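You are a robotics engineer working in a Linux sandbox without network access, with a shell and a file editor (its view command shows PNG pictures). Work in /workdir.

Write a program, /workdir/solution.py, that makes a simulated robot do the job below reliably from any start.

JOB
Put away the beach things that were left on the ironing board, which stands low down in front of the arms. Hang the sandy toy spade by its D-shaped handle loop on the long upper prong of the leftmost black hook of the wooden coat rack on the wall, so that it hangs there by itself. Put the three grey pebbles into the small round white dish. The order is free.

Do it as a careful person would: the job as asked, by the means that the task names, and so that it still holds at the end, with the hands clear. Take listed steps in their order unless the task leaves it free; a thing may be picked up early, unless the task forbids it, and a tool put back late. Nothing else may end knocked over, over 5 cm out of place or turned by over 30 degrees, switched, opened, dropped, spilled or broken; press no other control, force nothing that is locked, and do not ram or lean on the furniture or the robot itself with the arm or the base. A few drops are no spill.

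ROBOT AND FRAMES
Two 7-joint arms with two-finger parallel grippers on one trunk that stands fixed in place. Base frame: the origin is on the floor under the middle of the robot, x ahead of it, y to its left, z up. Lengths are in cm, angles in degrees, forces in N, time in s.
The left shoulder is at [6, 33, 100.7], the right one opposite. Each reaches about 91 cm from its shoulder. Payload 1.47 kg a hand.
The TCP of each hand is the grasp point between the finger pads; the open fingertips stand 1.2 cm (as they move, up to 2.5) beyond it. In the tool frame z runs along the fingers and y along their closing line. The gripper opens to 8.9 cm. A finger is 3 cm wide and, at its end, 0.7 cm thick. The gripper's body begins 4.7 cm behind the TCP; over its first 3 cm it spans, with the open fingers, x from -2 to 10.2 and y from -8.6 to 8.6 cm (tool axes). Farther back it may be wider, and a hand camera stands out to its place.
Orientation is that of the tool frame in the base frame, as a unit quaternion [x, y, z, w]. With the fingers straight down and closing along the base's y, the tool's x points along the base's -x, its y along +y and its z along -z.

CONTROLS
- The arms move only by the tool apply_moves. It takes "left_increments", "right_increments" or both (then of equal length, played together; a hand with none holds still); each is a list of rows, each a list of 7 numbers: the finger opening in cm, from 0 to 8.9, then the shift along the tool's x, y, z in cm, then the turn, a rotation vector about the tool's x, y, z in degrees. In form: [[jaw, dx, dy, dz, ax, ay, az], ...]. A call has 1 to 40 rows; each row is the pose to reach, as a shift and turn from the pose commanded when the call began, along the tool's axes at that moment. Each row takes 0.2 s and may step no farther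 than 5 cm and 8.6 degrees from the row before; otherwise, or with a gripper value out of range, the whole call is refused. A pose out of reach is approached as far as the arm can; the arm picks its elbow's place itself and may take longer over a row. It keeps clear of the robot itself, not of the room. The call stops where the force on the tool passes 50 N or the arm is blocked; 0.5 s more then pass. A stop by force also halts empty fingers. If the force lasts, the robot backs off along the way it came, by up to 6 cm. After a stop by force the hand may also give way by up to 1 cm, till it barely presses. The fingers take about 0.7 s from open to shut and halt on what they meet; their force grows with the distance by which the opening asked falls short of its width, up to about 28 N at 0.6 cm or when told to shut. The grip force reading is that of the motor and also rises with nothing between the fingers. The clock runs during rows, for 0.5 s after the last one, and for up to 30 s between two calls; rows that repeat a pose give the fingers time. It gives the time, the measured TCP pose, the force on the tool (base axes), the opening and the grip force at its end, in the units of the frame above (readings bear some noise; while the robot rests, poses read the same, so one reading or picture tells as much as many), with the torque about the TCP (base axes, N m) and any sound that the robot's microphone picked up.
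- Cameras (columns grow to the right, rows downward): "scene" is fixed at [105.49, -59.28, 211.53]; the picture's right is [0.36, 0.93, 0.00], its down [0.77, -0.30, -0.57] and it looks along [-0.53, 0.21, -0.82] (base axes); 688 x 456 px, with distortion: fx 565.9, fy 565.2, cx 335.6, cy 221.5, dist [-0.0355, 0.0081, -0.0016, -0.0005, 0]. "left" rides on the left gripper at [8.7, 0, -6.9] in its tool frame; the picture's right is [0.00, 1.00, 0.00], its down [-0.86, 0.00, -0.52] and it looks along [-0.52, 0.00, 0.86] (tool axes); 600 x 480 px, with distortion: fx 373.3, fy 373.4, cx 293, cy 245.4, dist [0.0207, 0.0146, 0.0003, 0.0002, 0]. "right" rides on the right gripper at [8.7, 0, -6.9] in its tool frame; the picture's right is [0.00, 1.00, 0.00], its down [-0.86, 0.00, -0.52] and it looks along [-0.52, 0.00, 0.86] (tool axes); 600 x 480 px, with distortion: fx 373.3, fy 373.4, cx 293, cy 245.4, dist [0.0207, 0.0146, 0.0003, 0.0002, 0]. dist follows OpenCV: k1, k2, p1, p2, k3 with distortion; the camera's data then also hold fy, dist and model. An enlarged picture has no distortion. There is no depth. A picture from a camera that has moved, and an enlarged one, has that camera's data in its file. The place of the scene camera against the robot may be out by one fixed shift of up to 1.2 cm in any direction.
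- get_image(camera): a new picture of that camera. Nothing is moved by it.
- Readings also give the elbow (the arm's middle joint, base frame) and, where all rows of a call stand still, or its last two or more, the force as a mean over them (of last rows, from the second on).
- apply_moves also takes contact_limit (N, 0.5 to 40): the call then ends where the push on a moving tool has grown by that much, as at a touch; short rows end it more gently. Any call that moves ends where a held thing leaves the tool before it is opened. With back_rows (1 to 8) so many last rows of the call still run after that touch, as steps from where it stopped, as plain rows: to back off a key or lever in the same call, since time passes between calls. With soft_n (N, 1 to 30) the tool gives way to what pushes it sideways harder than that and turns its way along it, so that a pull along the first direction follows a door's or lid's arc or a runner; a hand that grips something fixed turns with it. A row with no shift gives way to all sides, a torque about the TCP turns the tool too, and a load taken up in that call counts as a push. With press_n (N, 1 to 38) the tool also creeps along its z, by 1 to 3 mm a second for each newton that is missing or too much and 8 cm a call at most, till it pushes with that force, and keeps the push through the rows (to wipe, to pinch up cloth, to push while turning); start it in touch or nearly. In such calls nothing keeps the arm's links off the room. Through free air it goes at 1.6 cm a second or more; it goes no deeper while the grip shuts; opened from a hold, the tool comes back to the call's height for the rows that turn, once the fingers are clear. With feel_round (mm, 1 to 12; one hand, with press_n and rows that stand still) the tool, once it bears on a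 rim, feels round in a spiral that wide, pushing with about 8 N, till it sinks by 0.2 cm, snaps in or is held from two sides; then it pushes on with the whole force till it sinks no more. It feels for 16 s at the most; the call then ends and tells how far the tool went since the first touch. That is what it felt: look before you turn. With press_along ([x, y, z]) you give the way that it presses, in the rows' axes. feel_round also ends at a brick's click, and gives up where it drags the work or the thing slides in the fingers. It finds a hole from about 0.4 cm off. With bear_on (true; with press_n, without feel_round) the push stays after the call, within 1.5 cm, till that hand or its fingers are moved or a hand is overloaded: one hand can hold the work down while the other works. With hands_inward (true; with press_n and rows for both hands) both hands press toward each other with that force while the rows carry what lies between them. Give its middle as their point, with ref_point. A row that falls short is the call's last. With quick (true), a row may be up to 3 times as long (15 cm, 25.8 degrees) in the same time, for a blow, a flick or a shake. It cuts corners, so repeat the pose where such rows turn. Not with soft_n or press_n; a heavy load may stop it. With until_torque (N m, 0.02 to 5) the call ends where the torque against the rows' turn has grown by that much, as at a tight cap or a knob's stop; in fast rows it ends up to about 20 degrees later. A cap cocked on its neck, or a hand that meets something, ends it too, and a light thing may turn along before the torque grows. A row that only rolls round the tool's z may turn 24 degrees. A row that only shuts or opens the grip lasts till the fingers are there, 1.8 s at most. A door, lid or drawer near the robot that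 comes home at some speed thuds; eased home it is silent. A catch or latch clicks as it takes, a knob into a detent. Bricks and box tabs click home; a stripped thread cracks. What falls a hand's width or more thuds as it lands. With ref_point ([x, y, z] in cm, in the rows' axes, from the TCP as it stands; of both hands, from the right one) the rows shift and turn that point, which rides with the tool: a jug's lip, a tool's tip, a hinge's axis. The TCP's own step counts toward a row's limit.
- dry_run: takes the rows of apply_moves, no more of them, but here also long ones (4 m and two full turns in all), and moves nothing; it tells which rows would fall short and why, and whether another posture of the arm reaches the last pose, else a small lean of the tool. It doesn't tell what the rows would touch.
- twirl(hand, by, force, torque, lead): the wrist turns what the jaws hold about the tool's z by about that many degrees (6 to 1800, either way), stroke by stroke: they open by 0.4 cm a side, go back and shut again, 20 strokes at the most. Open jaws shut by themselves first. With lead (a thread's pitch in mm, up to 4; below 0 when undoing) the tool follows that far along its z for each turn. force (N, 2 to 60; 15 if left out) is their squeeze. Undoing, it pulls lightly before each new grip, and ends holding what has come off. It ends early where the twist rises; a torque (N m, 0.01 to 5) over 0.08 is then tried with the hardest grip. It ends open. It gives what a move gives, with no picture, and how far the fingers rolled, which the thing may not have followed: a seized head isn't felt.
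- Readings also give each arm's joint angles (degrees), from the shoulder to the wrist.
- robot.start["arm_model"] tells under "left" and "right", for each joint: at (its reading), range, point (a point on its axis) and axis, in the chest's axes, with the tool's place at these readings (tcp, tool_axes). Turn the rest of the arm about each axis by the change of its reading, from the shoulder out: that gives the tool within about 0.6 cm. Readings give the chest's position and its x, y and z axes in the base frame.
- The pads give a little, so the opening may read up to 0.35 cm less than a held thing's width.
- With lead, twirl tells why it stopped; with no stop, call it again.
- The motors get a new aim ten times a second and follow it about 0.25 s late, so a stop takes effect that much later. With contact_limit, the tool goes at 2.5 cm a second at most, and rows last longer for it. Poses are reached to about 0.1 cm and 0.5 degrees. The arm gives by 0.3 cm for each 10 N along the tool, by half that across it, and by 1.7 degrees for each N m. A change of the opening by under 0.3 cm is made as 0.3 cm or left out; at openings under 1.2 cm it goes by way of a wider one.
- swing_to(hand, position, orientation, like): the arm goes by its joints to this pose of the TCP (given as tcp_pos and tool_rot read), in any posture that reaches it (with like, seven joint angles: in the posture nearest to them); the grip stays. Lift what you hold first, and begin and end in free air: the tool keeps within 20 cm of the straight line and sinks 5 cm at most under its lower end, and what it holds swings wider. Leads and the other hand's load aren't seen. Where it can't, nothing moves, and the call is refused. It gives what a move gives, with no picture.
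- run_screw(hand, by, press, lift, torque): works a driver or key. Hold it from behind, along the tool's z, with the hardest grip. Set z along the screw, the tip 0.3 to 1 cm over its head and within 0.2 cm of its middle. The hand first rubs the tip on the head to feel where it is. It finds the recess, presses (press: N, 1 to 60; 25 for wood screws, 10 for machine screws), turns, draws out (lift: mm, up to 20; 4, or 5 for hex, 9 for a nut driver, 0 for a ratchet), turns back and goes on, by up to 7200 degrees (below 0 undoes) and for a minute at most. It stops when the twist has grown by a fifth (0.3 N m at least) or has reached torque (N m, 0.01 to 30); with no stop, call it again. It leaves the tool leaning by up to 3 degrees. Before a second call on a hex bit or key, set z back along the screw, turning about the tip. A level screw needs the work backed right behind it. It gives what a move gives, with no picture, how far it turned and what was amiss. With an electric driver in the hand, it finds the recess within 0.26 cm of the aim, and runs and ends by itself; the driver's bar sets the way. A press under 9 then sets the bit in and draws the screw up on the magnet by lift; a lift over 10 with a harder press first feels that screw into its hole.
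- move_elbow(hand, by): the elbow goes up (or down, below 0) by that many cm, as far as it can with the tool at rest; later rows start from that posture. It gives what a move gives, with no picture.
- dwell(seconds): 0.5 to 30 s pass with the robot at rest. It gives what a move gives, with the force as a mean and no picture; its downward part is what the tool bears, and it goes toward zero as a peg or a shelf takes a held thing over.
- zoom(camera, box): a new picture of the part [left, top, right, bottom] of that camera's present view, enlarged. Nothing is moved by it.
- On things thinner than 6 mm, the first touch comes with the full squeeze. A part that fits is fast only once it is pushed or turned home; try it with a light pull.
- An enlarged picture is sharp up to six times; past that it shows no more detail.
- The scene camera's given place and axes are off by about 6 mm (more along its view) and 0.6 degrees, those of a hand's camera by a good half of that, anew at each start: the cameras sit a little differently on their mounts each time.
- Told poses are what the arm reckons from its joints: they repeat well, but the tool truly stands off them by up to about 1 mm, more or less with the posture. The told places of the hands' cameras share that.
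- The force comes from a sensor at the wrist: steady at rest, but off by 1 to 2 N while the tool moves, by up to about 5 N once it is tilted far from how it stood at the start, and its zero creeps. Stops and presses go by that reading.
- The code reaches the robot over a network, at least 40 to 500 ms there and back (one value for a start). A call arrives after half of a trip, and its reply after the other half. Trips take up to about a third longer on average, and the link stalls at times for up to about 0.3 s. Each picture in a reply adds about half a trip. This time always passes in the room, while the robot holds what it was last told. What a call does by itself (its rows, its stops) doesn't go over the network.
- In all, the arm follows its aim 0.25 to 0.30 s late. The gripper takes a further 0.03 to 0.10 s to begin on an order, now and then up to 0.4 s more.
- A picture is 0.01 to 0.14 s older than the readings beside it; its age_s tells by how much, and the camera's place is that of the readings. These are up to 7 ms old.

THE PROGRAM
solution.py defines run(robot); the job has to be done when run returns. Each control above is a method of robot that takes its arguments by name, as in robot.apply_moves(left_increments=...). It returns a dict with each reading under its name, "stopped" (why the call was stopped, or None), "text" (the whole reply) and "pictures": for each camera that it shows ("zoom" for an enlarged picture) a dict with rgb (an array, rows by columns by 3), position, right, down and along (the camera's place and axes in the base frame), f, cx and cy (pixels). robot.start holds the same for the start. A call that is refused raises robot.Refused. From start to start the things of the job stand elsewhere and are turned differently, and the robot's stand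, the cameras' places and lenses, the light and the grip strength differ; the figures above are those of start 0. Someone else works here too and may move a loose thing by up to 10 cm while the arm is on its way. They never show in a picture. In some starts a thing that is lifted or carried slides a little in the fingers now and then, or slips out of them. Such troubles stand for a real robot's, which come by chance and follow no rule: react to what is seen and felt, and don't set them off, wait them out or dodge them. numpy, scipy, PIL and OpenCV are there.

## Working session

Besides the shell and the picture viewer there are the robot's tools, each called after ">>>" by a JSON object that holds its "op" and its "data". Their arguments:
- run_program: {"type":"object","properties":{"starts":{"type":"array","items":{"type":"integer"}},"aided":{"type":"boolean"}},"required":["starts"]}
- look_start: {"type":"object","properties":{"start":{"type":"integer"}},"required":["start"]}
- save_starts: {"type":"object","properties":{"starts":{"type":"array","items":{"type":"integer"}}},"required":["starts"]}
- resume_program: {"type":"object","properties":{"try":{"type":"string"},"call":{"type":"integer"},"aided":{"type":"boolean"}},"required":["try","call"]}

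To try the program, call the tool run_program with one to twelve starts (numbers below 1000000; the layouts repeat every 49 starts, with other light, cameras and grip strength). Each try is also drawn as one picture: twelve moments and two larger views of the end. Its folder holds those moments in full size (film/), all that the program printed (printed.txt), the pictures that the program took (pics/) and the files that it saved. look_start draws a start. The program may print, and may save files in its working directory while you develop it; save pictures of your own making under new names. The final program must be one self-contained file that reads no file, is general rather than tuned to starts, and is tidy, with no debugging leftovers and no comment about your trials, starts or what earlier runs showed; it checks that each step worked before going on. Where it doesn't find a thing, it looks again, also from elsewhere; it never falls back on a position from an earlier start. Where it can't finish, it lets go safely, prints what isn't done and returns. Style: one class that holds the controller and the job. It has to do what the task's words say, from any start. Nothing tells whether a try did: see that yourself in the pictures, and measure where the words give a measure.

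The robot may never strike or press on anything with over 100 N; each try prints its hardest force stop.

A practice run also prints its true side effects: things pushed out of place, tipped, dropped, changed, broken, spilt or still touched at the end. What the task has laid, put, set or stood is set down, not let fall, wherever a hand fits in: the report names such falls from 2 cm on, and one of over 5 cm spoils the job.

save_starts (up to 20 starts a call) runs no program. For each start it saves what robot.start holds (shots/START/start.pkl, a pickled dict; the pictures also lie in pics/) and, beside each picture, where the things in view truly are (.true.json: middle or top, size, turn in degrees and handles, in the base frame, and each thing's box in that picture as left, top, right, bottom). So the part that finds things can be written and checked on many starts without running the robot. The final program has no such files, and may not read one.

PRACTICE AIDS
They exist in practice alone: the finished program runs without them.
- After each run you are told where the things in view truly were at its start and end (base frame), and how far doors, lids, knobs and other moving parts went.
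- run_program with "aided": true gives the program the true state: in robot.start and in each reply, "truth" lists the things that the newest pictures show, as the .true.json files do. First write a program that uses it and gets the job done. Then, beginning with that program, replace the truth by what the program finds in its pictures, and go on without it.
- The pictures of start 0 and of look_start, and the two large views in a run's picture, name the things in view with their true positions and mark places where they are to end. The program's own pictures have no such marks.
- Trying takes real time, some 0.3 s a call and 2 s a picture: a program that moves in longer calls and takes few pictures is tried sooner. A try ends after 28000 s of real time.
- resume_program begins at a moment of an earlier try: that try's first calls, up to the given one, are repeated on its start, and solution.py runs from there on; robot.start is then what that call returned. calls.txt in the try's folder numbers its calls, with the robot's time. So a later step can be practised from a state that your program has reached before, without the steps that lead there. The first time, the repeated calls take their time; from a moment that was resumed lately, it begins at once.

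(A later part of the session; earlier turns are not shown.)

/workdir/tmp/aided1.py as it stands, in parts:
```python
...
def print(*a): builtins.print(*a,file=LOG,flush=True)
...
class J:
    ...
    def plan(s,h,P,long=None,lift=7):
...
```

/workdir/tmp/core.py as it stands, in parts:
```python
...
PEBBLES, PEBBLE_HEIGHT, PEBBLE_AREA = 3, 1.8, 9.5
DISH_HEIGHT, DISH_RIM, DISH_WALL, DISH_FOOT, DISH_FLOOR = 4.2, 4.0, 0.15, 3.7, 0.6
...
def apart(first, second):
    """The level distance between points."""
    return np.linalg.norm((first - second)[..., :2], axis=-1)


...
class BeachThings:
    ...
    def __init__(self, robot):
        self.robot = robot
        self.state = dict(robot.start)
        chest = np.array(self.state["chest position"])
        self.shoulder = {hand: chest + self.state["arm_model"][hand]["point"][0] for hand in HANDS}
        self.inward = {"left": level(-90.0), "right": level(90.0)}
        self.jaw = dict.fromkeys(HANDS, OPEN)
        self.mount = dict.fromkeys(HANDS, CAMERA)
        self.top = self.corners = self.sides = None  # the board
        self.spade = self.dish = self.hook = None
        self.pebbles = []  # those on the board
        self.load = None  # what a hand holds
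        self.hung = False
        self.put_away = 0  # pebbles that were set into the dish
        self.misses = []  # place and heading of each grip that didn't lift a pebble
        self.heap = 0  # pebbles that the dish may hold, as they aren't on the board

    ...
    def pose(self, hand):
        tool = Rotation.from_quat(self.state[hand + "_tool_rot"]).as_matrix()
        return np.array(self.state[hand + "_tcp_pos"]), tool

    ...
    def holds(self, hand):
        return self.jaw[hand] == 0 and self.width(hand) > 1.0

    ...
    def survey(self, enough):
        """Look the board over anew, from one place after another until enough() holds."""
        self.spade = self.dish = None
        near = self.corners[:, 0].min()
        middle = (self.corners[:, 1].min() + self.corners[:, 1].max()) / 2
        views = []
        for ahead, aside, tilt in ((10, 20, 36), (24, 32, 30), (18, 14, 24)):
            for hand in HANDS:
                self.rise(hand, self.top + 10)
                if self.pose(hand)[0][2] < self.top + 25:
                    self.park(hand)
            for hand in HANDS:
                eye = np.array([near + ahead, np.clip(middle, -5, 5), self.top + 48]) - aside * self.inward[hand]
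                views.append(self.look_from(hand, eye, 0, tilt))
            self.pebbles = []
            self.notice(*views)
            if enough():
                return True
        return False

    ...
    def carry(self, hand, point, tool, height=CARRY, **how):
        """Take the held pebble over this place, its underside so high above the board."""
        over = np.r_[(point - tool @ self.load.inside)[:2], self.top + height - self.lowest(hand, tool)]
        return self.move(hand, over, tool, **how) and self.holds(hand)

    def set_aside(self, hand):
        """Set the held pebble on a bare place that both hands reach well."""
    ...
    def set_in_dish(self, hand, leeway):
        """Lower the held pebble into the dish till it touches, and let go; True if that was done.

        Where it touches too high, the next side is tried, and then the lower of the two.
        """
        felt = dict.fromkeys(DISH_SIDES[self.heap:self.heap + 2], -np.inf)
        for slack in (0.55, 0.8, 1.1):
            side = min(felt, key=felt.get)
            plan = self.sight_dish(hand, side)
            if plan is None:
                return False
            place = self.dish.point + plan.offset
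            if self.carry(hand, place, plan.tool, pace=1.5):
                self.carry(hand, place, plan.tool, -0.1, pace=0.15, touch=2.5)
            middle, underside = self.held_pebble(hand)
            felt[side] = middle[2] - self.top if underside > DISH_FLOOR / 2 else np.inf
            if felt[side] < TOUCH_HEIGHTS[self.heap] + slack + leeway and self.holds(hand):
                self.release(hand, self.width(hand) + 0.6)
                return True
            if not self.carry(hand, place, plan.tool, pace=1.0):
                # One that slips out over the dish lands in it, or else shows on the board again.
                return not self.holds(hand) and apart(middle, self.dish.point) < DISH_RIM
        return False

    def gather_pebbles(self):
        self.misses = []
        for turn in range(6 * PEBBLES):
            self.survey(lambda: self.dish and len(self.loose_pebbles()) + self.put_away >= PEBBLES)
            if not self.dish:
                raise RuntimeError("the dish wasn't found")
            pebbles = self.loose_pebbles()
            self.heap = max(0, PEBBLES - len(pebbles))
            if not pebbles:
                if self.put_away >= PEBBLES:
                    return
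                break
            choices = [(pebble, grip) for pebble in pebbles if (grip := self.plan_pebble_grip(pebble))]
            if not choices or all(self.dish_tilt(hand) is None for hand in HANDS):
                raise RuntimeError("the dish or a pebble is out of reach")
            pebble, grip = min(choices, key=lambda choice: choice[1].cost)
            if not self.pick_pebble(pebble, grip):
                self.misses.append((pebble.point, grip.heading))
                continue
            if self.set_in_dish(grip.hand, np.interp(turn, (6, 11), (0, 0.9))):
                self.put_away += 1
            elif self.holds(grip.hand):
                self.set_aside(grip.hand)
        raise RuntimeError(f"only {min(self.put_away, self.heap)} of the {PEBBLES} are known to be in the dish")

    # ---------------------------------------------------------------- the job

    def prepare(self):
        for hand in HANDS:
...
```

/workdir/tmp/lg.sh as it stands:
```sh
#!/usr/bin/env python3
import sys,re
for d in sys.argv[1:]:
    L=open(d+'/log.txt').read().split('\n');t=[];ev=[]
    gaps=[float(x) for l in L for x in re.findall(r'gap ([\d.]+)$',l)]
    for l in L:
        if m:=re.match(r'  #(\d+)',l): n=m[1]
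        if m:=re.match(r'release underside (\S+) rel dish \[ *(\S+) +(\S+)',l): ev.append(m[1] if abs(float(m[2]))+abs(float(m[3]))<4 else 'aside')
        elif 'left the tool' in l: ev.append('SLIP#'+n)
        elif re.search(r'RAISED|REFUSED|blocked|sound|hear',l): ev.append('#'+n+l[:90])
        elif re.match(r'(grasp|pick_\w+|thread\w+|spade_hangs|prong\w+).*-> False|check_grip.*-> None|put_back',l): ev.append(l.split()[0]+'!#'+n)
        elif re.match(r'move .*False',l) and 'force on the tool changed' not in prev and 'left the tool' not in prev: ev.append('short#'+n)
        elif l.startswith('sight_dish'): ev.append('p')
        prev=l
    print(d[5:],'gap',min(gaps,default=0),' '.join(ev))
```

>>> {"op": "run_program", "data": {"starts": [36,37,38,40,41,42,43,44,46,47,48,19]}}

```text
start 36: the program ran to its end; ended at 270 s after 121 calls; force stops 0; side effects: none; picture: runs/021_start36/film.png
truly, at the start (base frame, cm): sand spade middle [50.0, -6.5, 88.7], turned 0.0 degrees; left coat rack hook top [30.0, -64.5, 161.8], turned 180.0 degrees; beach pebble middle [42.7, -23.0, 88.8], turned -94.0 degrees; ramekin middle [72.3, -7.8, 90.0], turned 106.0 degrees; beach pebble middle [77.3, 14.5, 88.8], turned -116.0 degrees; beach pebble middle [66.1, -18.4, 88.8], turned 141.0 degrees; right key safe code wheel middle [43.6, -63.3, 128.5], turned to 0.0 degrees (shut 0.0, open 324.0); key safe door middle [48.0, -63.4, 120.2], turned to -0.0 degrees (shut 0.0, open 95.0); middle key safe code wheel middle [48.0, -63.3, 128.5], turned to 0.0 degrees (shut 0.0, open 324.0); left key safe code wheel middle [52.4, -63.3, 128.5], turned to 0.0 degrees (shut 0.0, open 324.0)
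truly, at the end (base frame, cm): sand spade middle [30.0, -58.6, 148.1], turned 0.0 degrees; left coat rack hook top [30.0, -64.5, 161.8], turned 180.0 degrees; beach pebble middle [73.9, -8.2, 89.4], turned 168.0 degrees; ramekin middle [72.5, -8.0, 90.0], turned 107.0 degrees; beach pebble middle [72.3, -9.8, 90.3], turned 111.0 degrees; beach pebble middle [70.6, -7.2, 89.8], turned -143.0 degrees; right key safe code wheel middle [43.6, -63.3, 128.5], turned to 0.0 degrees (shut 0.0, open 324.0); middle key safe code wheel middle [48.0, -63.3, 128.5], turned to 0.0 degrees (shut 0.0, open 324.0); key safe door middle [48.0, -63.4, 120.2], turned to -0.0 degrees (shut 0.0, open 95.0); left key safe code wheel middle [52.4, -63.3, 128.5], turned to 0.0 degrees (shut 0.0, open 324.0)
truly, parts that move: right key safe code wheel turns from 0 (shut) to 324 (open) degrees: 0 at the start, 0 to 0 on the way, 0 at the end; key safe door turns from 0 (shut) to 95 (open) degrees: -0 at the start, -0 to -0 on the way, -0 at the end; middle key safe code wheel turns from 0 (shut) to 324 (open) degrees: 0 at the start, 0 to 0 on the way, 0 at the end; left key safe code wheel turns from 0 (shut) to 324 (open) degrees: 0 at the start, 0 to 0 on the way, 0 at the end
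The spade hangs on the leftmost hook and the pebbles are in the dish.

start 37: the program ran to its end; ended at 284 s after 128 calls; force stops 0; side effects: none; picture: runs/021_start37/film.png
truly, at the start (base frame, cm): sand spade middle [55.0, -1.5, 88.7], turned 0.0 degrees; left coat rack hook top [35.0, -59.5, 161.8], turned 180.0 degrees; beach pebble middle [75.3, -9.3, 88.8], turned 88.0 degrees; ramekin middle [73.1, 21.0, 90.0], turned -13.0 degrees; beach pebble middle [75.4, 0.7, 88.8], turned -68.0 degrees; beach pebble middle [63.2, -21.1, 88.8], turned 3.0 degrees; right key safe code wheel middle [48.6, -58.3, 128.5], turned to 0.0 degrees (shut 0.0, open 324.0); key safe door middle [53.0, -58.4, 120.2], turned to -0.0 degrees (shut 0.0, open 95.0); middle key safe code wheel middle [53.0, -58.3, 128.5], turned to 0.0 degrees (shut 0.0, open 324.0); left key safe code wheel middle [57.4, -58.3, 128.5], turned to 0.0 degrees (shut 0.0, open 324.0)
truly, at the end (base frame, cm): sand spade middle [35.1, -53.4, 148.1], turned -1.0 degrees; left coat rack hook top [35.0, -59.5, 161.8], turned 180.0 degrees; beach pebble middle [73.3, 22.0, 91.1], turned -107.0 degrees; ramekin middle [73.1, 21.1, 90.0], turned -12.0 degrees; beach pebble middle [74.4, 21.8, 89.4], turned -110.0 degrees; beach pebble middle [71.5, 21.2, 89.4], turned 57.0 degrees; right key safe code wheel middle [48.6, -58.3, 128.5], turned to 0.0 degrees (shut 0.0, open 324.0); key safe door middle [53.0, -58.4, 120.2], turned to -0.0 degrees (shut 0.0, open 95.0); middle key safe code wheel middle [53.0, -58.3, 128.5], turned to 0.0 degrees (shut 0.0, open 324.0); left key safe code wheel middle [57.4, -58.3, 128.5], turned to 0.0 degrees (shut 0.0, open 324.0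)
truly, parts that move: right key safe code wheel turns from 0 (shut) to 324 (open) degrees: 0 at the start, 0 to 0 on the way, 0 at the end; key safe door turns from 0 (shut) to 95 (open) degrees: -0 at the start, -0 to -0 on the way, -0 at the end; middle key safe code wheel turns from 0 (shut) to 324 (open) degrees: 0 at the start, 0 to 0 on the way, 0 at the end; left key safe code wheel turns from 0 (shut) to 324 (open) degrees: 0 at the start, 0 to 0 on the way, 0 at the end
The spade hangs on the leftmost hook and the pebbles are in the dish.

start 38: the program ran to its end; ended at 291 s after 140 calls; force stops 0; side effects: none; picture: runs/021_start38/film.png
truly, at the start (base frame, cm): sand spade middle [55.0, -1.5, 88.7], turned 0.0 degrees; left coat rack hook top [35.0, -59.5, 161.8], turned 180.0 degrees; beach pebble middle [68.6, 2.0, 88.8], turned 179.0 degrees; ramekin middle [76.3, 18.8, 90.0], turned -54.0 degrees; beach pebble middle [76.9, -8.4, 88.8], turned -139.0 degrees; beach pebble middle [63.2, -11.5, 88.8], turned 0.0 degrees; right key safe code wheel middle [48.6, -58.3, 128.5], turned to 0.0 degrees (shut 0.0, open 324.0); key safe door middle [53.0, -58.4, 120.2], turned to -0.0 degrees (shut 0.0, open 95.0); middle key safe code wheel middle [53.0, -58.3, 128.5], turned to 0.0 degrees (shut 0.0, open 324.0); left key safe code wheel middle [57.4, -58.3, 128.5], turned to 0.0 degrees (shut 0.0, open 324.0)
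truly, at the end (base frame, cm): sand spade middle [35.1, -53.2, 148.1], turned -1.0 degrees; left coat rack hook top [35.0, -59.5, 161.8], turned 180.0 degrees; beach pebble middle [77.8, 18.8, 89.4], turned 159.0 degrees; ramekin middle [76.6, 18.9, 90.0], turned -53.0 degrees; beach pebble middle [77.3, 17.0, 90.4], turned 94.0 degrees; beach pebble middle [74.7, 19.4, 90.1], turned 61.0 degrees; right key safe code wheel middle [48.6, -58.3, 128.5], turned to 0.0 degrees (shut 0.0, open 324.0); middle key safe code wheel middle [53.0, -58.3, 128.5], turned to 0.0 degrees (shut 0.0, open 324.0); key safe door middle [53.0, -58.4, 120.2], turned to -0.0 degrees (shut 0.0, open 95.0); left key safe code wheel middle [57.4, -58.3, 128.5], turned to 0.0 degrees (shut 0.0, open 324.0)
truly, parts that move: right key safe code wheel turns from 0 (shut) to 324 (open) degrees: 0 at the start, 0 to 0 on the way, 0 at the end; key safe door turns from 0 (shut) to 95 (open) degrees: -0 at the start, -0 to -0 on the way, -0 at the end; middle key safe code wheel turns from 0 (shut) to 324 (open) degrees: 0 at the start, 0 to 0 on the way, 0 at the end; left key safe code wheel turns from 0 (shut) to 324 (open) degrees: 0 at the start, 0 to 0 on the way, 0 at the end
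The spade hangs on the leftmost hook and the pebbles are in the dish.

start 40: the program ran to its end; ended at 241 s after 116 calls; force stops 0; side effects: none; picture: runs/021_start40/film.png
truly, at the start (base frame, cm): sand spade middle [55.0, -1.5, 88.7], turned 0.0 degrees; left coat rack hook top [35.0, -59.5, 161.8], turned 180.0 degrees; beach pebble middle [64.4, -14.4, 88.8], turned 20.0 degrees; ramekin middle [67.8, 19.8, 90.0], turned 167.0 degrees; beach pebble middle [73.4, 4.3, 88.8], turned -86.0 degrees; beach pebble middle [75.0, -5.0, 88.8], turned -158.0 degrees; right key safe code wheel middle [48.6, -58.3, 128.5], turned to 0.0 degrees (shut 0.0, open 324.0); key safe door middle [53.0, -58.4, 120.2], turned to -0.0 degrees (shut 0.0, open 95.0); middle key safe code wheel middle [53.0, -58.3, 128.5], turned to 0.0 degrees (shut 0.0, open 324.0); left key safe code wheel middle [57.4, -58.3, 128.5], turned to 0.0 degrees (shut 0.0, open 324.0)
truly, at the end (base frame, cm): sand spade middle [35.0, -53.5, 148.1], turned 0.0 degrees; left coat rack hook top [35.0, -59.5, 161.8], turned 180.0 degrees; beach pebble middle [65.9, 20.2, 89.7], turned 56.0 degrees; ramekin middle [67.9, 19.7, 90.0], turned 167.0 degrees; beach pebble middle [69.2, 20.6, 89.4], turned -146.0 degrees; beach pebble middle [67.7, 18.0, 90.0], turned -1.0 degrees; right key safe code wheel middle [48.6, -58.3, 128.5], turned to 0.0 degrees (shut 0.0, open 324.0); key safe door middle [53.0, -58.4, 120.2], turned to -0.0 degrees (shut 0.0, open 95.0); middle key safe code wheel middle [53.0, -58.3, 128.5], turned to 0.0 degrees (shut 0.0, open 324.0); left key safe code wheel middle [57.4, -58.3, 128.5], turned to 0.0 degrees (shut 0.0, open 324.0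)
truly, parts that move: right key safe code wheel turns from 0 (shut) to 324 (open) degrees: 0 at the start, 0 to 0 on the way, 0 at the end; key safe door turns from 0 (shut) to 95 (open) degrees: -0 at the start, -0 to -0 on the way, -0 at the end; middle key safe code wheel turns from 0 (shut) to 324 (open) degrees: 0 at the start, 0 to 0 on the way, 0 at the end; left key safe code wheel turns from 0 (shut) to 324 (open) degrees: 0 at the start, 0 to 0 on the way, 0 at the end
The spade hangs on the leftmost hook and the pebbles are in the dish.

start 41: the program ran to its end; ended at 225 s after 108 calls; force stops 0; side effects: none; picture: runs/021_start41/film.png
truly, at the start (base frame, cm): sand spade middle [50.0, -6.5, 88.7], turned 0.0 degrees; left coat rack hook top [30.0, -64.5, 161.8], turned 180.0 degrees; beach pebble middle [57.3, 6.5, 88.8], turned -88.0 degrees; ramekin middle [65.9, -7.7, 90.0], turned 15.0 degrees; beach pebble middle [58.5, 19.9, 88.8], turned -47.0 degrees; beach pebble middle [61.0, -20.3, 88.8], turned 144.0 degrees; right key safe code wheel middle [43.6, -63.3, 128.5], turned to 0.0 degrees (shut 0.0, open 324.0); key safe door middle [48.0, -63.4, 120.2], turned to -0.0 degrees (shut 0.0, open 95.0); middle key safe code wheel middle [48.0, -63.3, 128.5], turned to 0.0 degrees (shut 0.0, open 324.0); left key safe code wheel middle [52.4, -63.3, 128.5], turned to 0.0 degrees (shut 0.0, open 324.0)
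truly, at the end (base frame, cm): sand spade middle [29.9, -58.3, 148.1], turned 0.0 degrees; left coat rack hook top [30.0, -64.5, 161.8], turned 180.0 degrees; beach pebble middle [67.4, -7.5, 89.4], turned 154.0 degrees; ramekin middle [66.2, -7.5, 90.0], turned 17.0 degrees; beach pebble middle [64.3, -7.5, 90.0], turned -21.0 degrees; beach pebble middle [65.9, -5.4, 90.5], turned -88.0 degrees; right key safe code wheel middle [43.6, -63.3, 128.5], turned to 0.0 degrees (shut 0.0, open 324.0); middle key safe code wheel middle [48.0, -63.3, 128.5], turned to 0.0 degrees (shut 0.0, open 324.0); key safe door middle [48.0, -63.4, 120.2], turned to -0.0 degrees (shut 0.0, open 95.0); left key safe code wheel middle [52.4, -63.3, 128.5], turned to 0.0 degrees (shut 0.0, open 324.0)
truly, parts that move: right key safe code wheel turns from 0 (shut) to 324 (open) degrees: 0 at the start, 0 to 0 on the way, 0 at the end; key safe door turns from 0 (shut) to 95 (open) degrees: -0 at the start, -0 to -0 on the way, -0 at the end; middle key safe code wheel turns from 0 (shut) to 324 (open) degrees: 0 at the start, 0 to 0 on the way, 0 at the end; left key safe code wheel turns from 0 (shut) to 324 (open) degrees: 0 at the start, 0 to 0 on the way, 0 at the end
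The spade hangs on the leftmost hook and the pebbles are in the dish.

start 42: the program ran to its end; ended at 278 s after 128 calls; force stops 0; side effects: none; picture: runs/021_start42/film.png
truly, at the start (base frame, cm): sand spade middle [60.0, -1.5, 88.7], turned 0.0 degrees; left coat rack hook top [40.0, -59.5, 161.8], turned 180.0 degrees; beach pebble middle [76.9, -12.8, 88.8], turned 47.0 degrees; ramekin middle [77.1, 0.6, 90.0], turned -77.0 degrees; beach pebble middle [78.5, 13.3, 88.8], turned -148.0 degrees; beach pebble middle [70.0, -19.2, 88.8], turned -115.0 degrees; right key safe code wheel middle [53.6, -58.3, 128.5], turned to 0.0 degrees (shut 0.0, open 324.0); key safe door middle [58.0, -58.4, 120.2], turned to -0.0 degrees (shut 0.0, open 95.0); middle key safe code wheel middle [58.0, -58.3, 128.5], turned to 0.0 degrees (shut 0.0, open 324.0); spare key middle [56.4, -61.8, 116.1], turned -90.0 degrees; shoe dryer wall switch middle [31.4, -63.6, 99.7], turned to 7.0 degrees (shut -7.0, open 7.0); left key safe code wheel middle [62.4, -58.3, 128.5], turned to 0.0 degrees (shut 0.0, open 324.0)
truly, at the end (base frame, cm): sand spade middle [39.9, -53.3, 148.1], turned 0.0 degrees; left coat rack hook top [40.0, -59.5, 161.8], turned 180.0 degrees; beach pebble middle [76.7, -1.3, 91.1], turned 85.0 degrees; ramekin middle [77.2, 0.6, 90.0], turned -77.0 degrees; beach pebble middle [78.0, -0.1, 89.4], turned -172.0 degrees; beach pebble middle [75.5, 1.4, 89.9], turned -158.0 degrees; right key safe code wheel middle [53.6, -58.3, 128.5], turned to 0.0 degrees (shut 0.0, open 324.0); key safe door middle [58.0, -58.4, 120.2], turned to -0.0 degrees (shut 0.0, open 95.0); middle key safe code wheel middle [58.0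, -58.3, 128.5], turned to 0.0 degrees (shut 0.0, open 324.0); spare key middle [56.4, -61.8, 116.1], turned -90.0 degrees; left key safe code wheel middle [62.4, -58.3, 128.5], turned to 0.0 degrees (shut 0.0, open 324.0); shoe dryer wall switch middle [31.4, -63.6, 99.7], turned to 7.0 degrees (shut -7.0, open 7.0)
truly, parts that move: right key safe code wheel turns from 0 (shut) to 324 (open) degrees: 0 at the start, 0 to 0 on the way, 0 at the end; key safe door turns from 0 (shut) to 95 (open) degrees: -0 at the start, -0 to -0 on the way, -0 at the end; middle key safe code wheel turns from 0 (shut) to 324 (open) degrees: 0 at the start, 0 to 0 on the way, 0 at the end; shoe dryer wall switch turns from -7 (shut) to 7 (open) degrees: 7 at the start, 7 to 7 on the way, 7 at the end; left key safe code wheel turns from 0 (shut) to 324 (open) degrees: 0 at the start, 0 to 0 on the way, 0 at the end
The spade hangs on the leftmost hook and the pebbles are in the dish.

start 43: the program ran to its end; ended at 230 s after 122 calls; force stops 0; side effects: none; picture: runs/021_start43/film.png
truly, at the start (base frame, cm): sand spade middle [50.0, -6.5, 88.7], turned 0.0 degrees; left coat rack hook top [30.0, -64.5, 161.8], turned 180.0 degrees; beach pebble middle [76.9, -12.1, 88.8], turned 12.0 degrees; ramekin middle [73.3, -23.0, 90.0], turned 11.0 degrees; beach pebble middle [71.3, 5.9, 88.8], turned 163.0 degrees; beach pebble middle [62.5, -21.9, 88.8], turned -178.0 degrees; right key safe code wheel middle [43.6, -63.3, 128.5], turned to 0.0 degrees (shut 0.0, open 324.0); key safe door middle [48.0, -63.4, 120.2], turned to -0.0 degrees (shut 0.0, open 95.0); middle key safe code wheel middle [48.0, -63.3, 128.5], turned to 0.0 degrees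 (shut 0.0, open 324.0); left key safe code wheel middle [52.4, -63.3, 128.5], turned to 0.0 degrees (shut 0.0, open 324.0)
truly, at the end (base frame, cm): sand spade middle [30.0, -58.4, 148.1], turned 3.0 degrees; left coat rack hook top [30.0, -64.5, 161.8], turned 180.0 degrees; beach pebble middle [74.6, -23.1, 89.4], turned -37.0 degrees; ramekin middle [73.5, -23.0, 90.0], turned 11.0 degrees; beach pebble middle [74.5, -21.1, 90.2], turned -151.0 degrees; beach pebble middle [71.7, -23.9, 89.9], turned 149.0 degrees; right key safe code wheel middle [43.6, -63.3, 128.5], turned to 0.0 degrees (shut 0.0, open 324.0); middle key safe code wheel middle [48.0, -63.3, 128.5], turned to 0.0 degrees (shut 0.0, open 324.0); key safe door middle [48.0, -63.4, 120.2], turned to -0.0 degrees (shut 0.0, open 95.0); left key safe code wheel middle [52.4, -63.3, 128.5], turned to 0.0 degrees (shut 0.0, open 324.0)
truly, parts that move: right key safe code wheel turns from 0 (shut) to 324 (open) degrees: 0 at the start, 0 to 0 on the way, 0 at the end; key safe door turns from 0 (shut) to 95 (open) degrees: -0 at the start, -0 to -0 on the way, -0 at the end; middle key safe code wheel turns from 0 (shut) to 324 (open) degrees: 0 at the start, 0 to 0 on the way, 0 at the end; left key safe code wheel turns from 0 (shut) to 324 (open) degrees: 0 at the start, 0 to 0 on the way, 0 at the end
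The spade hangs on the leftmost hook and the pebbles are in the dish.

start 44: the program ran to its end; ended at 265 s after 128 calls; force stops 0; side effects: none; picture: runs/021_start44/film.png
truly, at the start (base frame, cm): sand spade middle [55.0, -1.5, 88.7], turned 0.0 degrees; left coat rack hook top [35.0, -59.5, 161.8], turned 180.0 degrees; beach pebble middle [79.0, -11.0, 88.8], turned 78.0 degrees; ramekin middle [69.6, -8.8, 90.0], turned -14.0 degrees; beach pebble middle [58.0, 20.1, 88.8], turned -58.0 degrees; beach pebble middle [78.1, -20.3, 88.8], turned -97.0 degrees; right key safe code wheel middle [48.6, -58.3, 128.5], turned to 0.0 degrees (shut 0.0, open 324.0); key safe door middle [53.0, -58.4, 120.2], turned to -0.0 degrees (shut 0.0, open 95.0); middle key safe code wheel middle [53.0, -58.3, 128.5], turned to 0.0 degrees (shut 0.0, open 324.0); left key safe code wheel middle [57.4, -58.3, 128.5], turned to 0.0 degrees (shut 0.0, open 324.0)
truly, at the end (base frame, cm): sand spade middle [34.9, -53.4, 148.1], turned 1.0 degrees; left coat rack hook top [35.0, -59.5, 161.8], turned 180.0 degrees; beach pebble middle [68.9, -11.1, 89.9], turned 156.0 degrees; ramekin middle [69.8, -8.8, 90.0], turned -15.0 degrees; beach pebble middle [70.9, -9.1, 89.4], turned -13.0 degrees; beach pebble middle [67.8, -8.1, 89.8], turned -136.0 degrees; right key safe code wheel middle [48.6, -58.3, 128.5], turned to 0.0 degrees (shut 0.0, open 324.0); key safe door middle [53.0, -58.4, 120.2], turned to -0.0 degrees (shut 0.0, open 95.0); middle key safe code wheel middle [53.0, -58.3, 128.5], turned to 0.0 degrees (shut 0.0, open 324.0); left key safe code wheel middle [57.4, -58.3, 128.5], turned to 0.0 degrees (shut 0.0, open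 324.0)
truly, parts that move: right key safe code wheel turns from 0 (shut) to 324 (open) degrees: 0 at the start, 0 to 0 on the way, 0 at the end; key safe door turns from 0 (shut) to 95 (open) degrees: -0 at the start, -0 to -0 on the way, -0 at the end; middle key safe code wheel turns from 0 (shut) to 324 (open) degrees: 0 at the start, 0 to 0 on the way, 0 at the end; left key safe code wheel turns from 0 (shut) to 324 (open) degrees: 0 at the start, 0 to 0 on the way, 0 at the end
The spade hangs on the leftmost hook and the pebbles are in the dish.

start 46: the program ran to its end; ended at 280 s after 127 calls; force stops 0; side effects: none; picture: runs/021_start46/film.png
truly, at the start (base frame, cm): sand spade middle [50.0, -16.5, 88.7], turned 0.0 degrees; left coat rack hook top [30.0, -74.5, 161.8], turned 180.0 degrees; beach pebble middle [69.3, -34.2, 88.8], turned 66.0 degrees; ramekin middle [63.1, -24.9, 90.0], turned -72.0 degrees; beach pebble middle [49.6, 13.2, 88.8], turned -142.0 degrees; beach pebble middle [73.5, -18.3, 88.8], turned 148.0 degrees; right key safe code wheel middle [43.6, -73.3, 128.5], turned to 0.0 degrees (shut 0.0, open 324.0); key safe door middle [48.0, -73.4, 120.2], turned to -0.0 degrees (shut 0.0, open 95.0); middle key safe code wheel middle [48.0, -73.3, 128.5], turned to 0.0 degrees (shut 0.0, open 324.0)
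truly, at the end (base frame, cm): sand spade middle [29.8, -69.0, 148.0], turned 0.0 degrees; left coat rack hook top [30.0, -74.5, 161.8], turned 180.0 degrees; beach pebble middle [61.3, -25.0, 89.8], turned 129.0 degrees; ramekin middle [63.2, -24.7, 90.0], turned -71.0 degrees; beach pebble middle [64.6, -25.2, 89.4], turned 165.0 degrees; beach pebble middle [63.6, -23.0, 90.1], turned -126.0 degrees; right key safe code wheel middle [43.6, -73.3, 128.5], turned to 0.0 degrees (shut 0.0, open 324.0)
truly, parts that move: right key safe code wheel turns from 0 (shut) to 324 (open) degrees: 0 at the start, 0 to 0 on the way, 0 at the end; key safe door turns from 0 (shut) to 95 (open) degrees: -0 at the start, -0 to -0 on the way, -0 at the end; middle key safe code wheel turns from 0 (shut) to 324 (open) degrees: 0 at the start, 0 to 0 on the way, 0 at the end; left key safe code wheel turns from 0 (shut) to 324 (open) degrees: 0 at the start, 0 to 0 on the way, 0 at the end
The spade hangs on the leftmost hook and the pebbles are in the dish.

start 47: the program ran to its end; ended at 230 s after 113 calls; force stops 0; side effects: none; picture: runs/021_start47/film.png
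truly, at the start (base frame, cm): sand spade middle [55.0, -6.5, 88.7], turned 0.0 degrees; left coat rack hook top [35.0, -64.5, 161.8], turned 180.0 degrees; beach pebble middle [64.6, -15.4, 88.8], turned 138.0 degrees; ramekin middle [79.6, -6.1, 90.0], turned -155.0 degrees; beach pebble middle [60.3, 23.0, 88.8], turned -136.0 degrees; beach pebble middle [75.7, -17.0, 88.8], turned 95.0 degrees; right key safe code wheel middle [48.6, -63.3, 128.5], turned to 0.0 degrees (shut 0.0, open 324.0); key safe door middle [53.0, -63.4, 120.2], turned to -0.0 degrees (shut 0.0, open 95.0); middle key safe code wheel middle [53.0, -63.3, 128.5], turned to 0.0 degrees (shut 0.0, open 324.0); left key safe code wheel middle [57.4, -63.3, 128.5], turned to 0.0 degrees (shut 0.0, open 324.0)
truly, at the end (base frame, cm): sand spade middle [35.0, -58.4, 148.1], turned -1.0 degrees; left coat rack hook top [35.0, -64.5, 161.8], turned 180.0 degrees; beach pebble middle [79.8, -8.3, 90.0], turned -151.0 degrees; ramekin middle [79.8, -6.2, 90.0], turned -156.0 degrees; beach pebble middle [80.7, -6.3, 89.4], turned -166.0 degrees; beach pebble middle [78.2, -5.3, 90.2], turned 27.0 degrees; right key safe code wheel middle [48.6, -63.3, 128.5], turned to 0.0 degrees (shut 0.0, open 324.0); key safe door middle [53.0, -63.4, 120.2], turned to -0.0 degrees (shut 0.0, open 95.0); middle key safe code wheel middle [53.0, -63.3, 128.5], turned to 0.0 degrees (shut 0.0, open 324.0); left key safe code wheel middle [57.4, -63.3, 128.5], turned to 0.0 degrees (shut 0.0, open 324.0)
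truly, parts that move: right key safe code wheel turns from 0 (shut) to 324 (open) degrees: 0 at the start, 0 to 0 on the way, 0 at the end; key safe door turns from 0 (shut) to 95 (open) degrees: -0 at the start, -0 to -0 on the way, -0 at the end; middle key safe code wheel turns from 0 (shut) to 324 (open) degrees: 0 at the start, 0 to 0 on the way, 0 at the end; left key safe code wheel turns from 0 (shut) to 324 (open) degrees: 0 at the start, 0 to 0 on the way, 0 at the end
The spade hangs on the leftmost hook and the pebbles are in the dish.

start 48: the program ran to its end; ended at 283 s after 134 calls; force stops 0; side effects: none; picture: runs/021_start48/film.png
truly, at the start (base frame, cm): sand spade middle [55.0, -1.5, 88.7], turned 0.0 degrees; left coat rack hook top [35.0, -59.5, 161.8], turned 180.0 degrees; beach pebble middle [66.9, 10.7, 88.8], turned -131.0 degrees; ramekin middle [69.5, -0.2, 90.0], turned 82.0 degrees; beach pebble middle [71.7, 26.2, 88.8], turned -171.0 degrees; beach pebble middle [74.9, -14.8, 88.8], turned -54.0 degrees; right key safe code wheel middle [48.6, -58.3, 128.5], turned to 0.0 degrees (shut 0.0, open 324.0); key safe door middle [53.0, -58.4, 120.2], turned to -0.0 degrees (shut 0.0, open 95.0); middle key safe code wheel middle [53.0, -58.3, 128.5], turned to 0.0 degrees (shut 0.0, open 324.0); left key safe code wheel middle [57.4, -58.3, 128.5], turned to 0.0 degrees (shut 0.0, open 324.0)
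truly, at the end (base frame, cm): sand spade middle [35.0, -53.3, 148.1], turned 0.0 degrees; left coat rack hook top [35.0, -59.5, 161.8], turned 180.0 degrees; beach pebble middle [67.7, -0.6, 89.9], turned 139.0 degrees; ramekin middle [69.6, -0.1, 90.0], turned 85.0 degrees; beach pebble middle [71.0, -0.5, 89.4], turned 179.0 degrees; beach pebble middle [70.0, 2.0, 89.9], turned 147.0 degrees; right key safe code wheel middle [48.6, -58.3, 128.5], turned to 0.0 degrees (shut 0.0, open 324.0); key safe door middle [53.0, -58.4, 120.2], turned to -0.0 degrees (shut 0.0, open 95.0); middle key safe code wheel middle [53.0, -58.3, 128.5], turned to 0.0 degrees (shut 0.0, open 324.0); left key safe code wheel middle [57.4, -58.3, 128.5], turned to 0.0 degrees (shut 0.0, open 324.0)
truly, parts that move: right key safe code wheel turns from 0 (shut) to 324 (open) degrees: 0 at the start, 0 to 0 on the way, 0 at the end; key safe door turns from 0 (shut) to 95 (open) degrees: -0 at the start, -0 to -0 on the way, -0 at the end; middle key safe code wheel turns from 0 (shut) to 324 (open) degrees: 0 at the start, 0 to 0 on the way, 0 at the end; left key safe code wheel turns from 0 (shut) to 324 (open) degrees: 0 at the start, 0 to 0 on the way, 0 at the end
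The spade hangs on the leftmost hook and the pebbles are in the dish.

start 19: the program ran to its end; ended at 414 s after 196 calls; force stops 0; side effects: none; picture: runs/021_start19/film.png
truly, at the start (base frame, cm): sand spade middle [60.0, -1.5, 88.7], turned 0.0 degrees; left coat rack hook top [40.0, -59.5, 161.8], turned 180.0 degrees; beach pebble middle [72.8, -9.3, 88.8], turned -79.0 degrees; ramekin middle [80.7, 19.0, 90.0], turned -91.0 degrees; beach pebble middle [85.2, 8.2, 88.8], turned -99.0 degrees; beach pebble middle [86.7, -6.5, 88.8], turned -148.0 degrees; right key safe code wheel middle [53.6, -58.3, 128.5], turned to 0.0 degrees (shut 0.0, open 324.0); key safe door middle [58.0, -58.4, 120.2], turned to -0.0 degrees (shut 0.0, open 95.0); middle key safe code wheel middle [58.0, -58.3, 128.5], turned to 0.0 degrees (shut 0.0, open 324.0); left key safe code wheel middle [62.4, -58.3, 128.5], turned to 0.0 degrees (shut 0.0, open 324.0)
truly, at the end (base frame, cm): sand spade middle [40.1, -53.3, 148.1], turned 0.0 degrees; left coat rack hook top [40.0, -59.5, 161.8], turned 180.0 degrees; beach pebble middle [82.2, 20.4, 91.1], turned 18.0 degrees; ramekin middle [80.9, 19.0, 90.0], turned -90.0 degrees; beach pebble middle [81.0, 19.8, 89.4], turned -89.0 degrees; beach pebble middle [79.0, 18.7, 90.3], turned -156.0 degrees; right key safe code wheel middle [53.6, -58.3, 128.5], turned to 0.0 degrees (shut 0.0, open 324.0); key safe door middle [58.0, -58.4, 120.2], turned to -0.0 degrees (shut 0.0, open 95.0); middle key safe code wheel middle [58.0, -58.3, 128.5], turned to 0.0 degrees (shut 0.0, open 324.0); left key safe code wheel middle [62.4, -58.3, 128.5], turned to 0.0 degrees (shut 0.0, open 324.0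)
truly, parts that move: right key safe code wheel turns from 0 (shut) to 324 (open) degrees: 0 at the start, 0 to 0 on the way, 0 at the end; key safe door turns from 0 (shut) to 95 (open) degrees: -0 at the start, -0 to -0 on the way, -0 at the end; middle key safe code wheel turns from 0 (shut) to 324 (open) degrees: 0 at the start, 0 to 0 on the way, 0 at the end; left key safe code wheel turns from 0 (shut) to 324 (open) degrees: 0 at the start, 0 to 0 on the way, 0 at the end; fuse box cover turns from 0 (shut) to 100 (open) degrees: -0 at the start, -0 to -0 on the way, -0 at the end; fuse box main breaker turns from -28 (shut) to 28 (open) degrees: 28 at the start, 28 to 28 on the way, 28 at the end
Not all pebbles are put away: only 2 of the 3 are known to be in the dish.
```

```bash
cd /workdir && cp tmp/core.py tmp/core_v5.py && tmp/lg.sh runs/021_start* | cut -c1-260; grep -n "^grasp\|^sight_dish\|^set_in_dish\|left the tool\|^release\|RAISED" runs/021_start19/log.txt | sed 's/q \[[^]]*\]//; s/gap .*//; s/stopped in row//; s/opening.*)//' | cut -c1-140
```

```text
021_start19 gap 12.1 grasp!#60 pick_pebble!#60 SLIP#72 grasp!#75 pick_pebble!#75 p 1.84 p aside p 3.04 p aside SLIP#167 p
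021_start36 gap 19.6 p 1.73 p 2.99 p p p 4.47
021_start37 gap 16.1 p 1.91 p 3.14 p aside p 3.35
021_start38 gap 16.0 p 1.71 p 3.18 p aside p p 4.19
021_start40 gap 16.2 p 1.74 p 3.35 p p 4.00
021_start41 gap 21.5 p 1.47 p 2.98 p 3.78
021_start42 gap 16.9 p 1.71 SLIP#78 grasp!#80 pick_pebble!#80 p 3.26 p p 3.10
021_start43 gap 15.2 p 1.56 p 2.98 p p p 4.51
021_start44 gap 16.0 grasp!#60 pick_pebble!#60 p 1.78 p 3.06 p p 3.77
021_start46 gap 26.6 p 1.49 p 2.94 SLIP#100 p p 3.31
021_start47 gap 21.1 p 1.52 p 3.22 p p 3.86
021_start48 gap 15.6 p 1.88 p 2.93 grasp!#96 pick_pebble!#96 p p p 4.31
49:grasp (right,<point=[60.01 -7.75 90.97]  -> True  
90:grasp (left,<cost=14.55 hand=left heading=-52.45 tilt=27 point=[72.38 -9.13 90.94]  -> False  
105:  #72 160s apply left [82.75  8.78 94.81]  w 0.13 F [0.5, 0.0, 0.2]  4 (left hand): the held thing left the tool; the commanded p  
110:grasp (left,<cost=19.44 hand=left heading=-42.26 tilt=42 point=[84.81  8.83 90.85]  -> False  
128:grasp (left,<cost=17.38 hand=left heading=-47.97 tilt=36 point=[82.77  8.35 90.9 ]  -> True  
134:sight_dish (left,0) -> <cost=0.16 offset=[0.14 0.66 0.  ]> [80.74 18.98 87.96] 
139:release underside 1.84 rel dish [0.13 0.68 1.84]
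142:set_in_dish (left,0.00) -> True  
157:grasp (right,<cost=20.59 hand=right heading=23.24 tilt=45 point=[86.19 -6.77 90.85]  -> True  
159:sight_dish (right,180) -> None [80.79 18.93 87.96] 
160:set_in_dish (right,0.00) -> False  
169:release underside 0.96 rel dish [-19.77 -19.15   0.96]
187:grasp (left,<cost=13.85 hand=left heading=28.88 tilt=12 point=[61.46 -0.1  90.83]  -> True  
193:sight_dish (left,180) -> <cost=-1.15 offset=[-1.26 -0.32  0.  ]> [80.99 19.08 87.96] 
197:release underside 3.04 rel dish [-1.23 -0.31  3.04]
200:set_in_dish (left,0.00) -> True  
216:grasp (right,<cost=21.01 hand=right heading=-19.16 tilt=30 point=[ 81.18 -11.61  90.89]  -> True  
218:sight_dish (right,90) -> None [80.84 18.88 87.96] 
219:set_in_dish (right,0.00) -> False  
228:release underside 0.92 rel dish [-19.8  -19.05   0.92]
247:grasp (left,<cost=13.79 hand=left heading=-16.27 tilt=12 point=[60.76 -0.17 90.82]  -> True  
250:  #167 369s apply left [78.98 23.66 96.01]  w 0.0 F [0.5, -0.1, -0.4]  10 (left hand): the held thing left the tool; the commanded   
252:sight_dish (left,90) -> None [80.89 18.88 87.96] 
253:set_in_dish (left,0.00) -> False  
```

```bash
cd /workdir && python3 - <<'E'
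s=open('tmp/core.py').read()
def rep(a,b,n=1):
    global s
    assert s.count(a)==n,(a,s.count(a)); s=s.replace(a,b)
rep('''            if not self.carry(hand, place, plan.tool, pace=1.0):
                # One that slips out over the dish lands in it, or else shows on the board again.
                return not self.holds(hand) and apart(middle, self.dish.point) < DISH_RIM
        return False
''','''            if not self.carry(hand, place, plan.tool, pace=1.0):
                break
        return False
''')
rep('''        self.put_away = 0  # pebbles that were set into the dish
''','''        self.put_away = 0  # pebbles that were set into the dish
        self.fallen = 0  # pebbles that slipped out over the dish and haven't shown on the board since
''')
rep('''            self.heap = max(0, PEBBLES - len(pebbles))
            if not pebbles:
                if self.put_away >= PEBBLES:
''','''            self.heap = max(0, PEBBLES - len(pebbles))
            self.fallen = max(0, min(self.fallen, self.heap - self.put_away))
            if not pebbles:
                if self.put_away + self.fallen >= PEBBLES:
''')
rep('''                self.set_aside(grip.hand)
        raise RuntimeError(f"only {min(self.put_away, self.heap)} of the {PEBBLES} are known to be in the dish")
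''','''                self.set_aside(grip.hand)
            elif apart(self.pose(grip.hand)[0], self.dish.point) < 2 * DISH_RIM:
                self.fallen += 1
        known = min(self.put_away + self.fallen, self.heap)
        raise RuntimeError(f"only {known} of the {PEBBLES} are known to be in the dish")
''')
open('tmp/core.py','w').write(s)
E
for d in runs/021_start19 runs/018_start1 runs/021_start43; do echo $d; grep -E "gap 1[0-5]\.[0-9]$" $d/log.txt | sed 's/ w .*gap/ gap/' | sort -t'p' -k4 | head -4; done; awk '/^  #/{n=substr($1,2)+0} n>=136&&n<=146' runs/021_start19/log.txt | grep "^  #" | grep -v look | sed 's/ w .*gap/ gap/'
```

```text
runs/021_start19
  #177 387s apply right [ 70.96 -35.32 125.59] q [-5 21  4 53 -1 76 -2] gap 12.1
  #179 390s apply left [ 62.82  11.05 125.19] q [ 15  20  16  52 -16  88  26] gap 12.1
  #189 402s apply right [ 70.95 -35.35 125.5 ] q [-1 20 -2 54  2 76 -3] gap 12.3
  #191 405s apply left [ 62.94  11.02 125.17] q [ 19  20  10  52 -14  87  26] gap 12.3
runs/018_start1
  #88 186s apply right [ 61.57 -34.86 125.87] q [ 7 -2 -9 83  1 69 -2] gap 13.5
runs/021_start43
  #104 201s apply right [ 71.16 -26.92  95.96] q [-31  35  42  84  -8  57 -52] gap 15.2
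  #136 299s apply left [ 57.98  16.77 125.27] q [  2  -9  18  93 -11  61  23] gap 17.1
  #138 302s apply right [ 58.02 -23.4  125.15] q [ 15 -12  -2  97  -9  60  16] gap 22.9
  #140 306s apply left [ 34.03  29.89 123.68] q [  1 -27   3  97   2 110   4] gap 22.9
  #141 311s apply right [ 81.38 -12.31  97.69] q [  5  53   9  48  24  58 -62] gap 24.2
  #143 316s apply right [ 81.22 -11.61  97.51] q [ 33  54 -28  48   5  56  38] gap 32.8
  #144 319s apply right [ 81.14 -11.55  90.92] q [ 36  56 -31  57   7  47  38] gap 34.6
  #145 321s apply right [ 81.17 -11.62  90.87] q [ 36  56 -30  57   8  47  38] gap 34.4
  #146 323s apply right [ 81.12 -11.59  95.87] q [ 35  55 -30  51   7  54  37] gap 33.3
```

```bash
cd /workdir && sed -i 's/((10, 20, 36), (24, 32, 30), (18, 14, 24))/((10, 20, 36), (24, 26, 30), (18, 12, 24))/' tmp/core.py && awk 'length>108{print FILENAME":"NR": "length": "$0}' tmp/core.py | cut -c13-; python3 - <<'E'
import ast,re
s=open('/workdir/tmp/core.py').read(); t=ast.parse(s)
names=[n.name for n in ast.walk(t) if isinstance(n,ast.FunctionDef)]+[x.id for n in t.body if isinstance(n,ast.Assign) for x in ast.walk(n.targets[0]) if isinstance(x,ast.Name)]
print('unused:',[n for n in names if len(re.findall(r'\b'+n+r'\b',s))<2])
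for f in ast.walk(t):
    if isinstance(f,ast.FunctionDef):
        st={x.id for x in ast.walk(f) if isinstance(x,ast.Name) and isinstance(x.ctx,ast.Store)}|{a.arg for a in f.args.args}
        ld={x.id for x in ast.walk(f) if isinstance(x,ast.Name) and isinstance(x.ctx,ast.Load)}
        u=st-ld-{'_'}
        if u: print(f.name,u)
E
```

```text
309: 112:         """For each placing of the outline, the picture's contrast (0 to 1) across each point; NaN if hidden."""
406: 113:         spots = np.array(list(product(np.arange(low[0], high[0], 2), np.arange(low[1], high[1], 2), [self.top])))
487: 110:         place, quality = max((climb(score, start, 0.2, rounds=3) for start in starts), key=lambda fit: fit[1])
599: 113:                 eye = np.array([near + ahead, np.clip(middle, -5, 5), self.top + 48]) - aside * self.inward[hand]
740: 109:             point = np.r_[(self.spade.point - along * level(heading))[:2], self.grasp_height(tilt, 2 * TUBE)]
745: 112:                 return SimpleNamespace(point=point, tool=tool, opening=opening, inside=tool.T @ (pinch - point),
757: 117:             if apart(self.spade.point, expected.point) < 2 and abs(wrap(self.spade.heading - expected.heading)) < 10:
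784: 111:         return self.move(hand, self.hook.knob + offset - tool @ self.held_spade(self.load.fit)[0], tool, **how)
906: 112:                 gap, opening = max((min(self.clearance(point, tool, width + spare, pebble), 0.6), width + spare)
965: 112:         for leant in Rotation.from_rotvec(np.arange(0, 40, 3)[:, None] * axis, degrees=True).as_matrix() @ tool:
977: 109:         outward, fingers = bearing(self.dish.point - self.shoulder[hand]), self.hand_points(self.width(hand))
982: 110:             tool = self.lean_out(hand, attitude(outward + turn, tilt), (self.dish.point + 1.5 * way, lookout))
991: 113:                     + 0.3 * (1 - abs(ahead @ way) + (turn / 120) ** 2) + 0.5 * max(0, 2.5 - self.inset(lookout)))
992: 114:             plans.append(SimpleNamespace(cost=cost, tool=tool, lookout=lookout, offset=offsets[np.argmin(costs)]))
1090: 114:             steps = {"The spade isn't hung": self.hang_spade, "Not all pebbles are put away": self.gather_pebbles}
unused: ['__init__']
```

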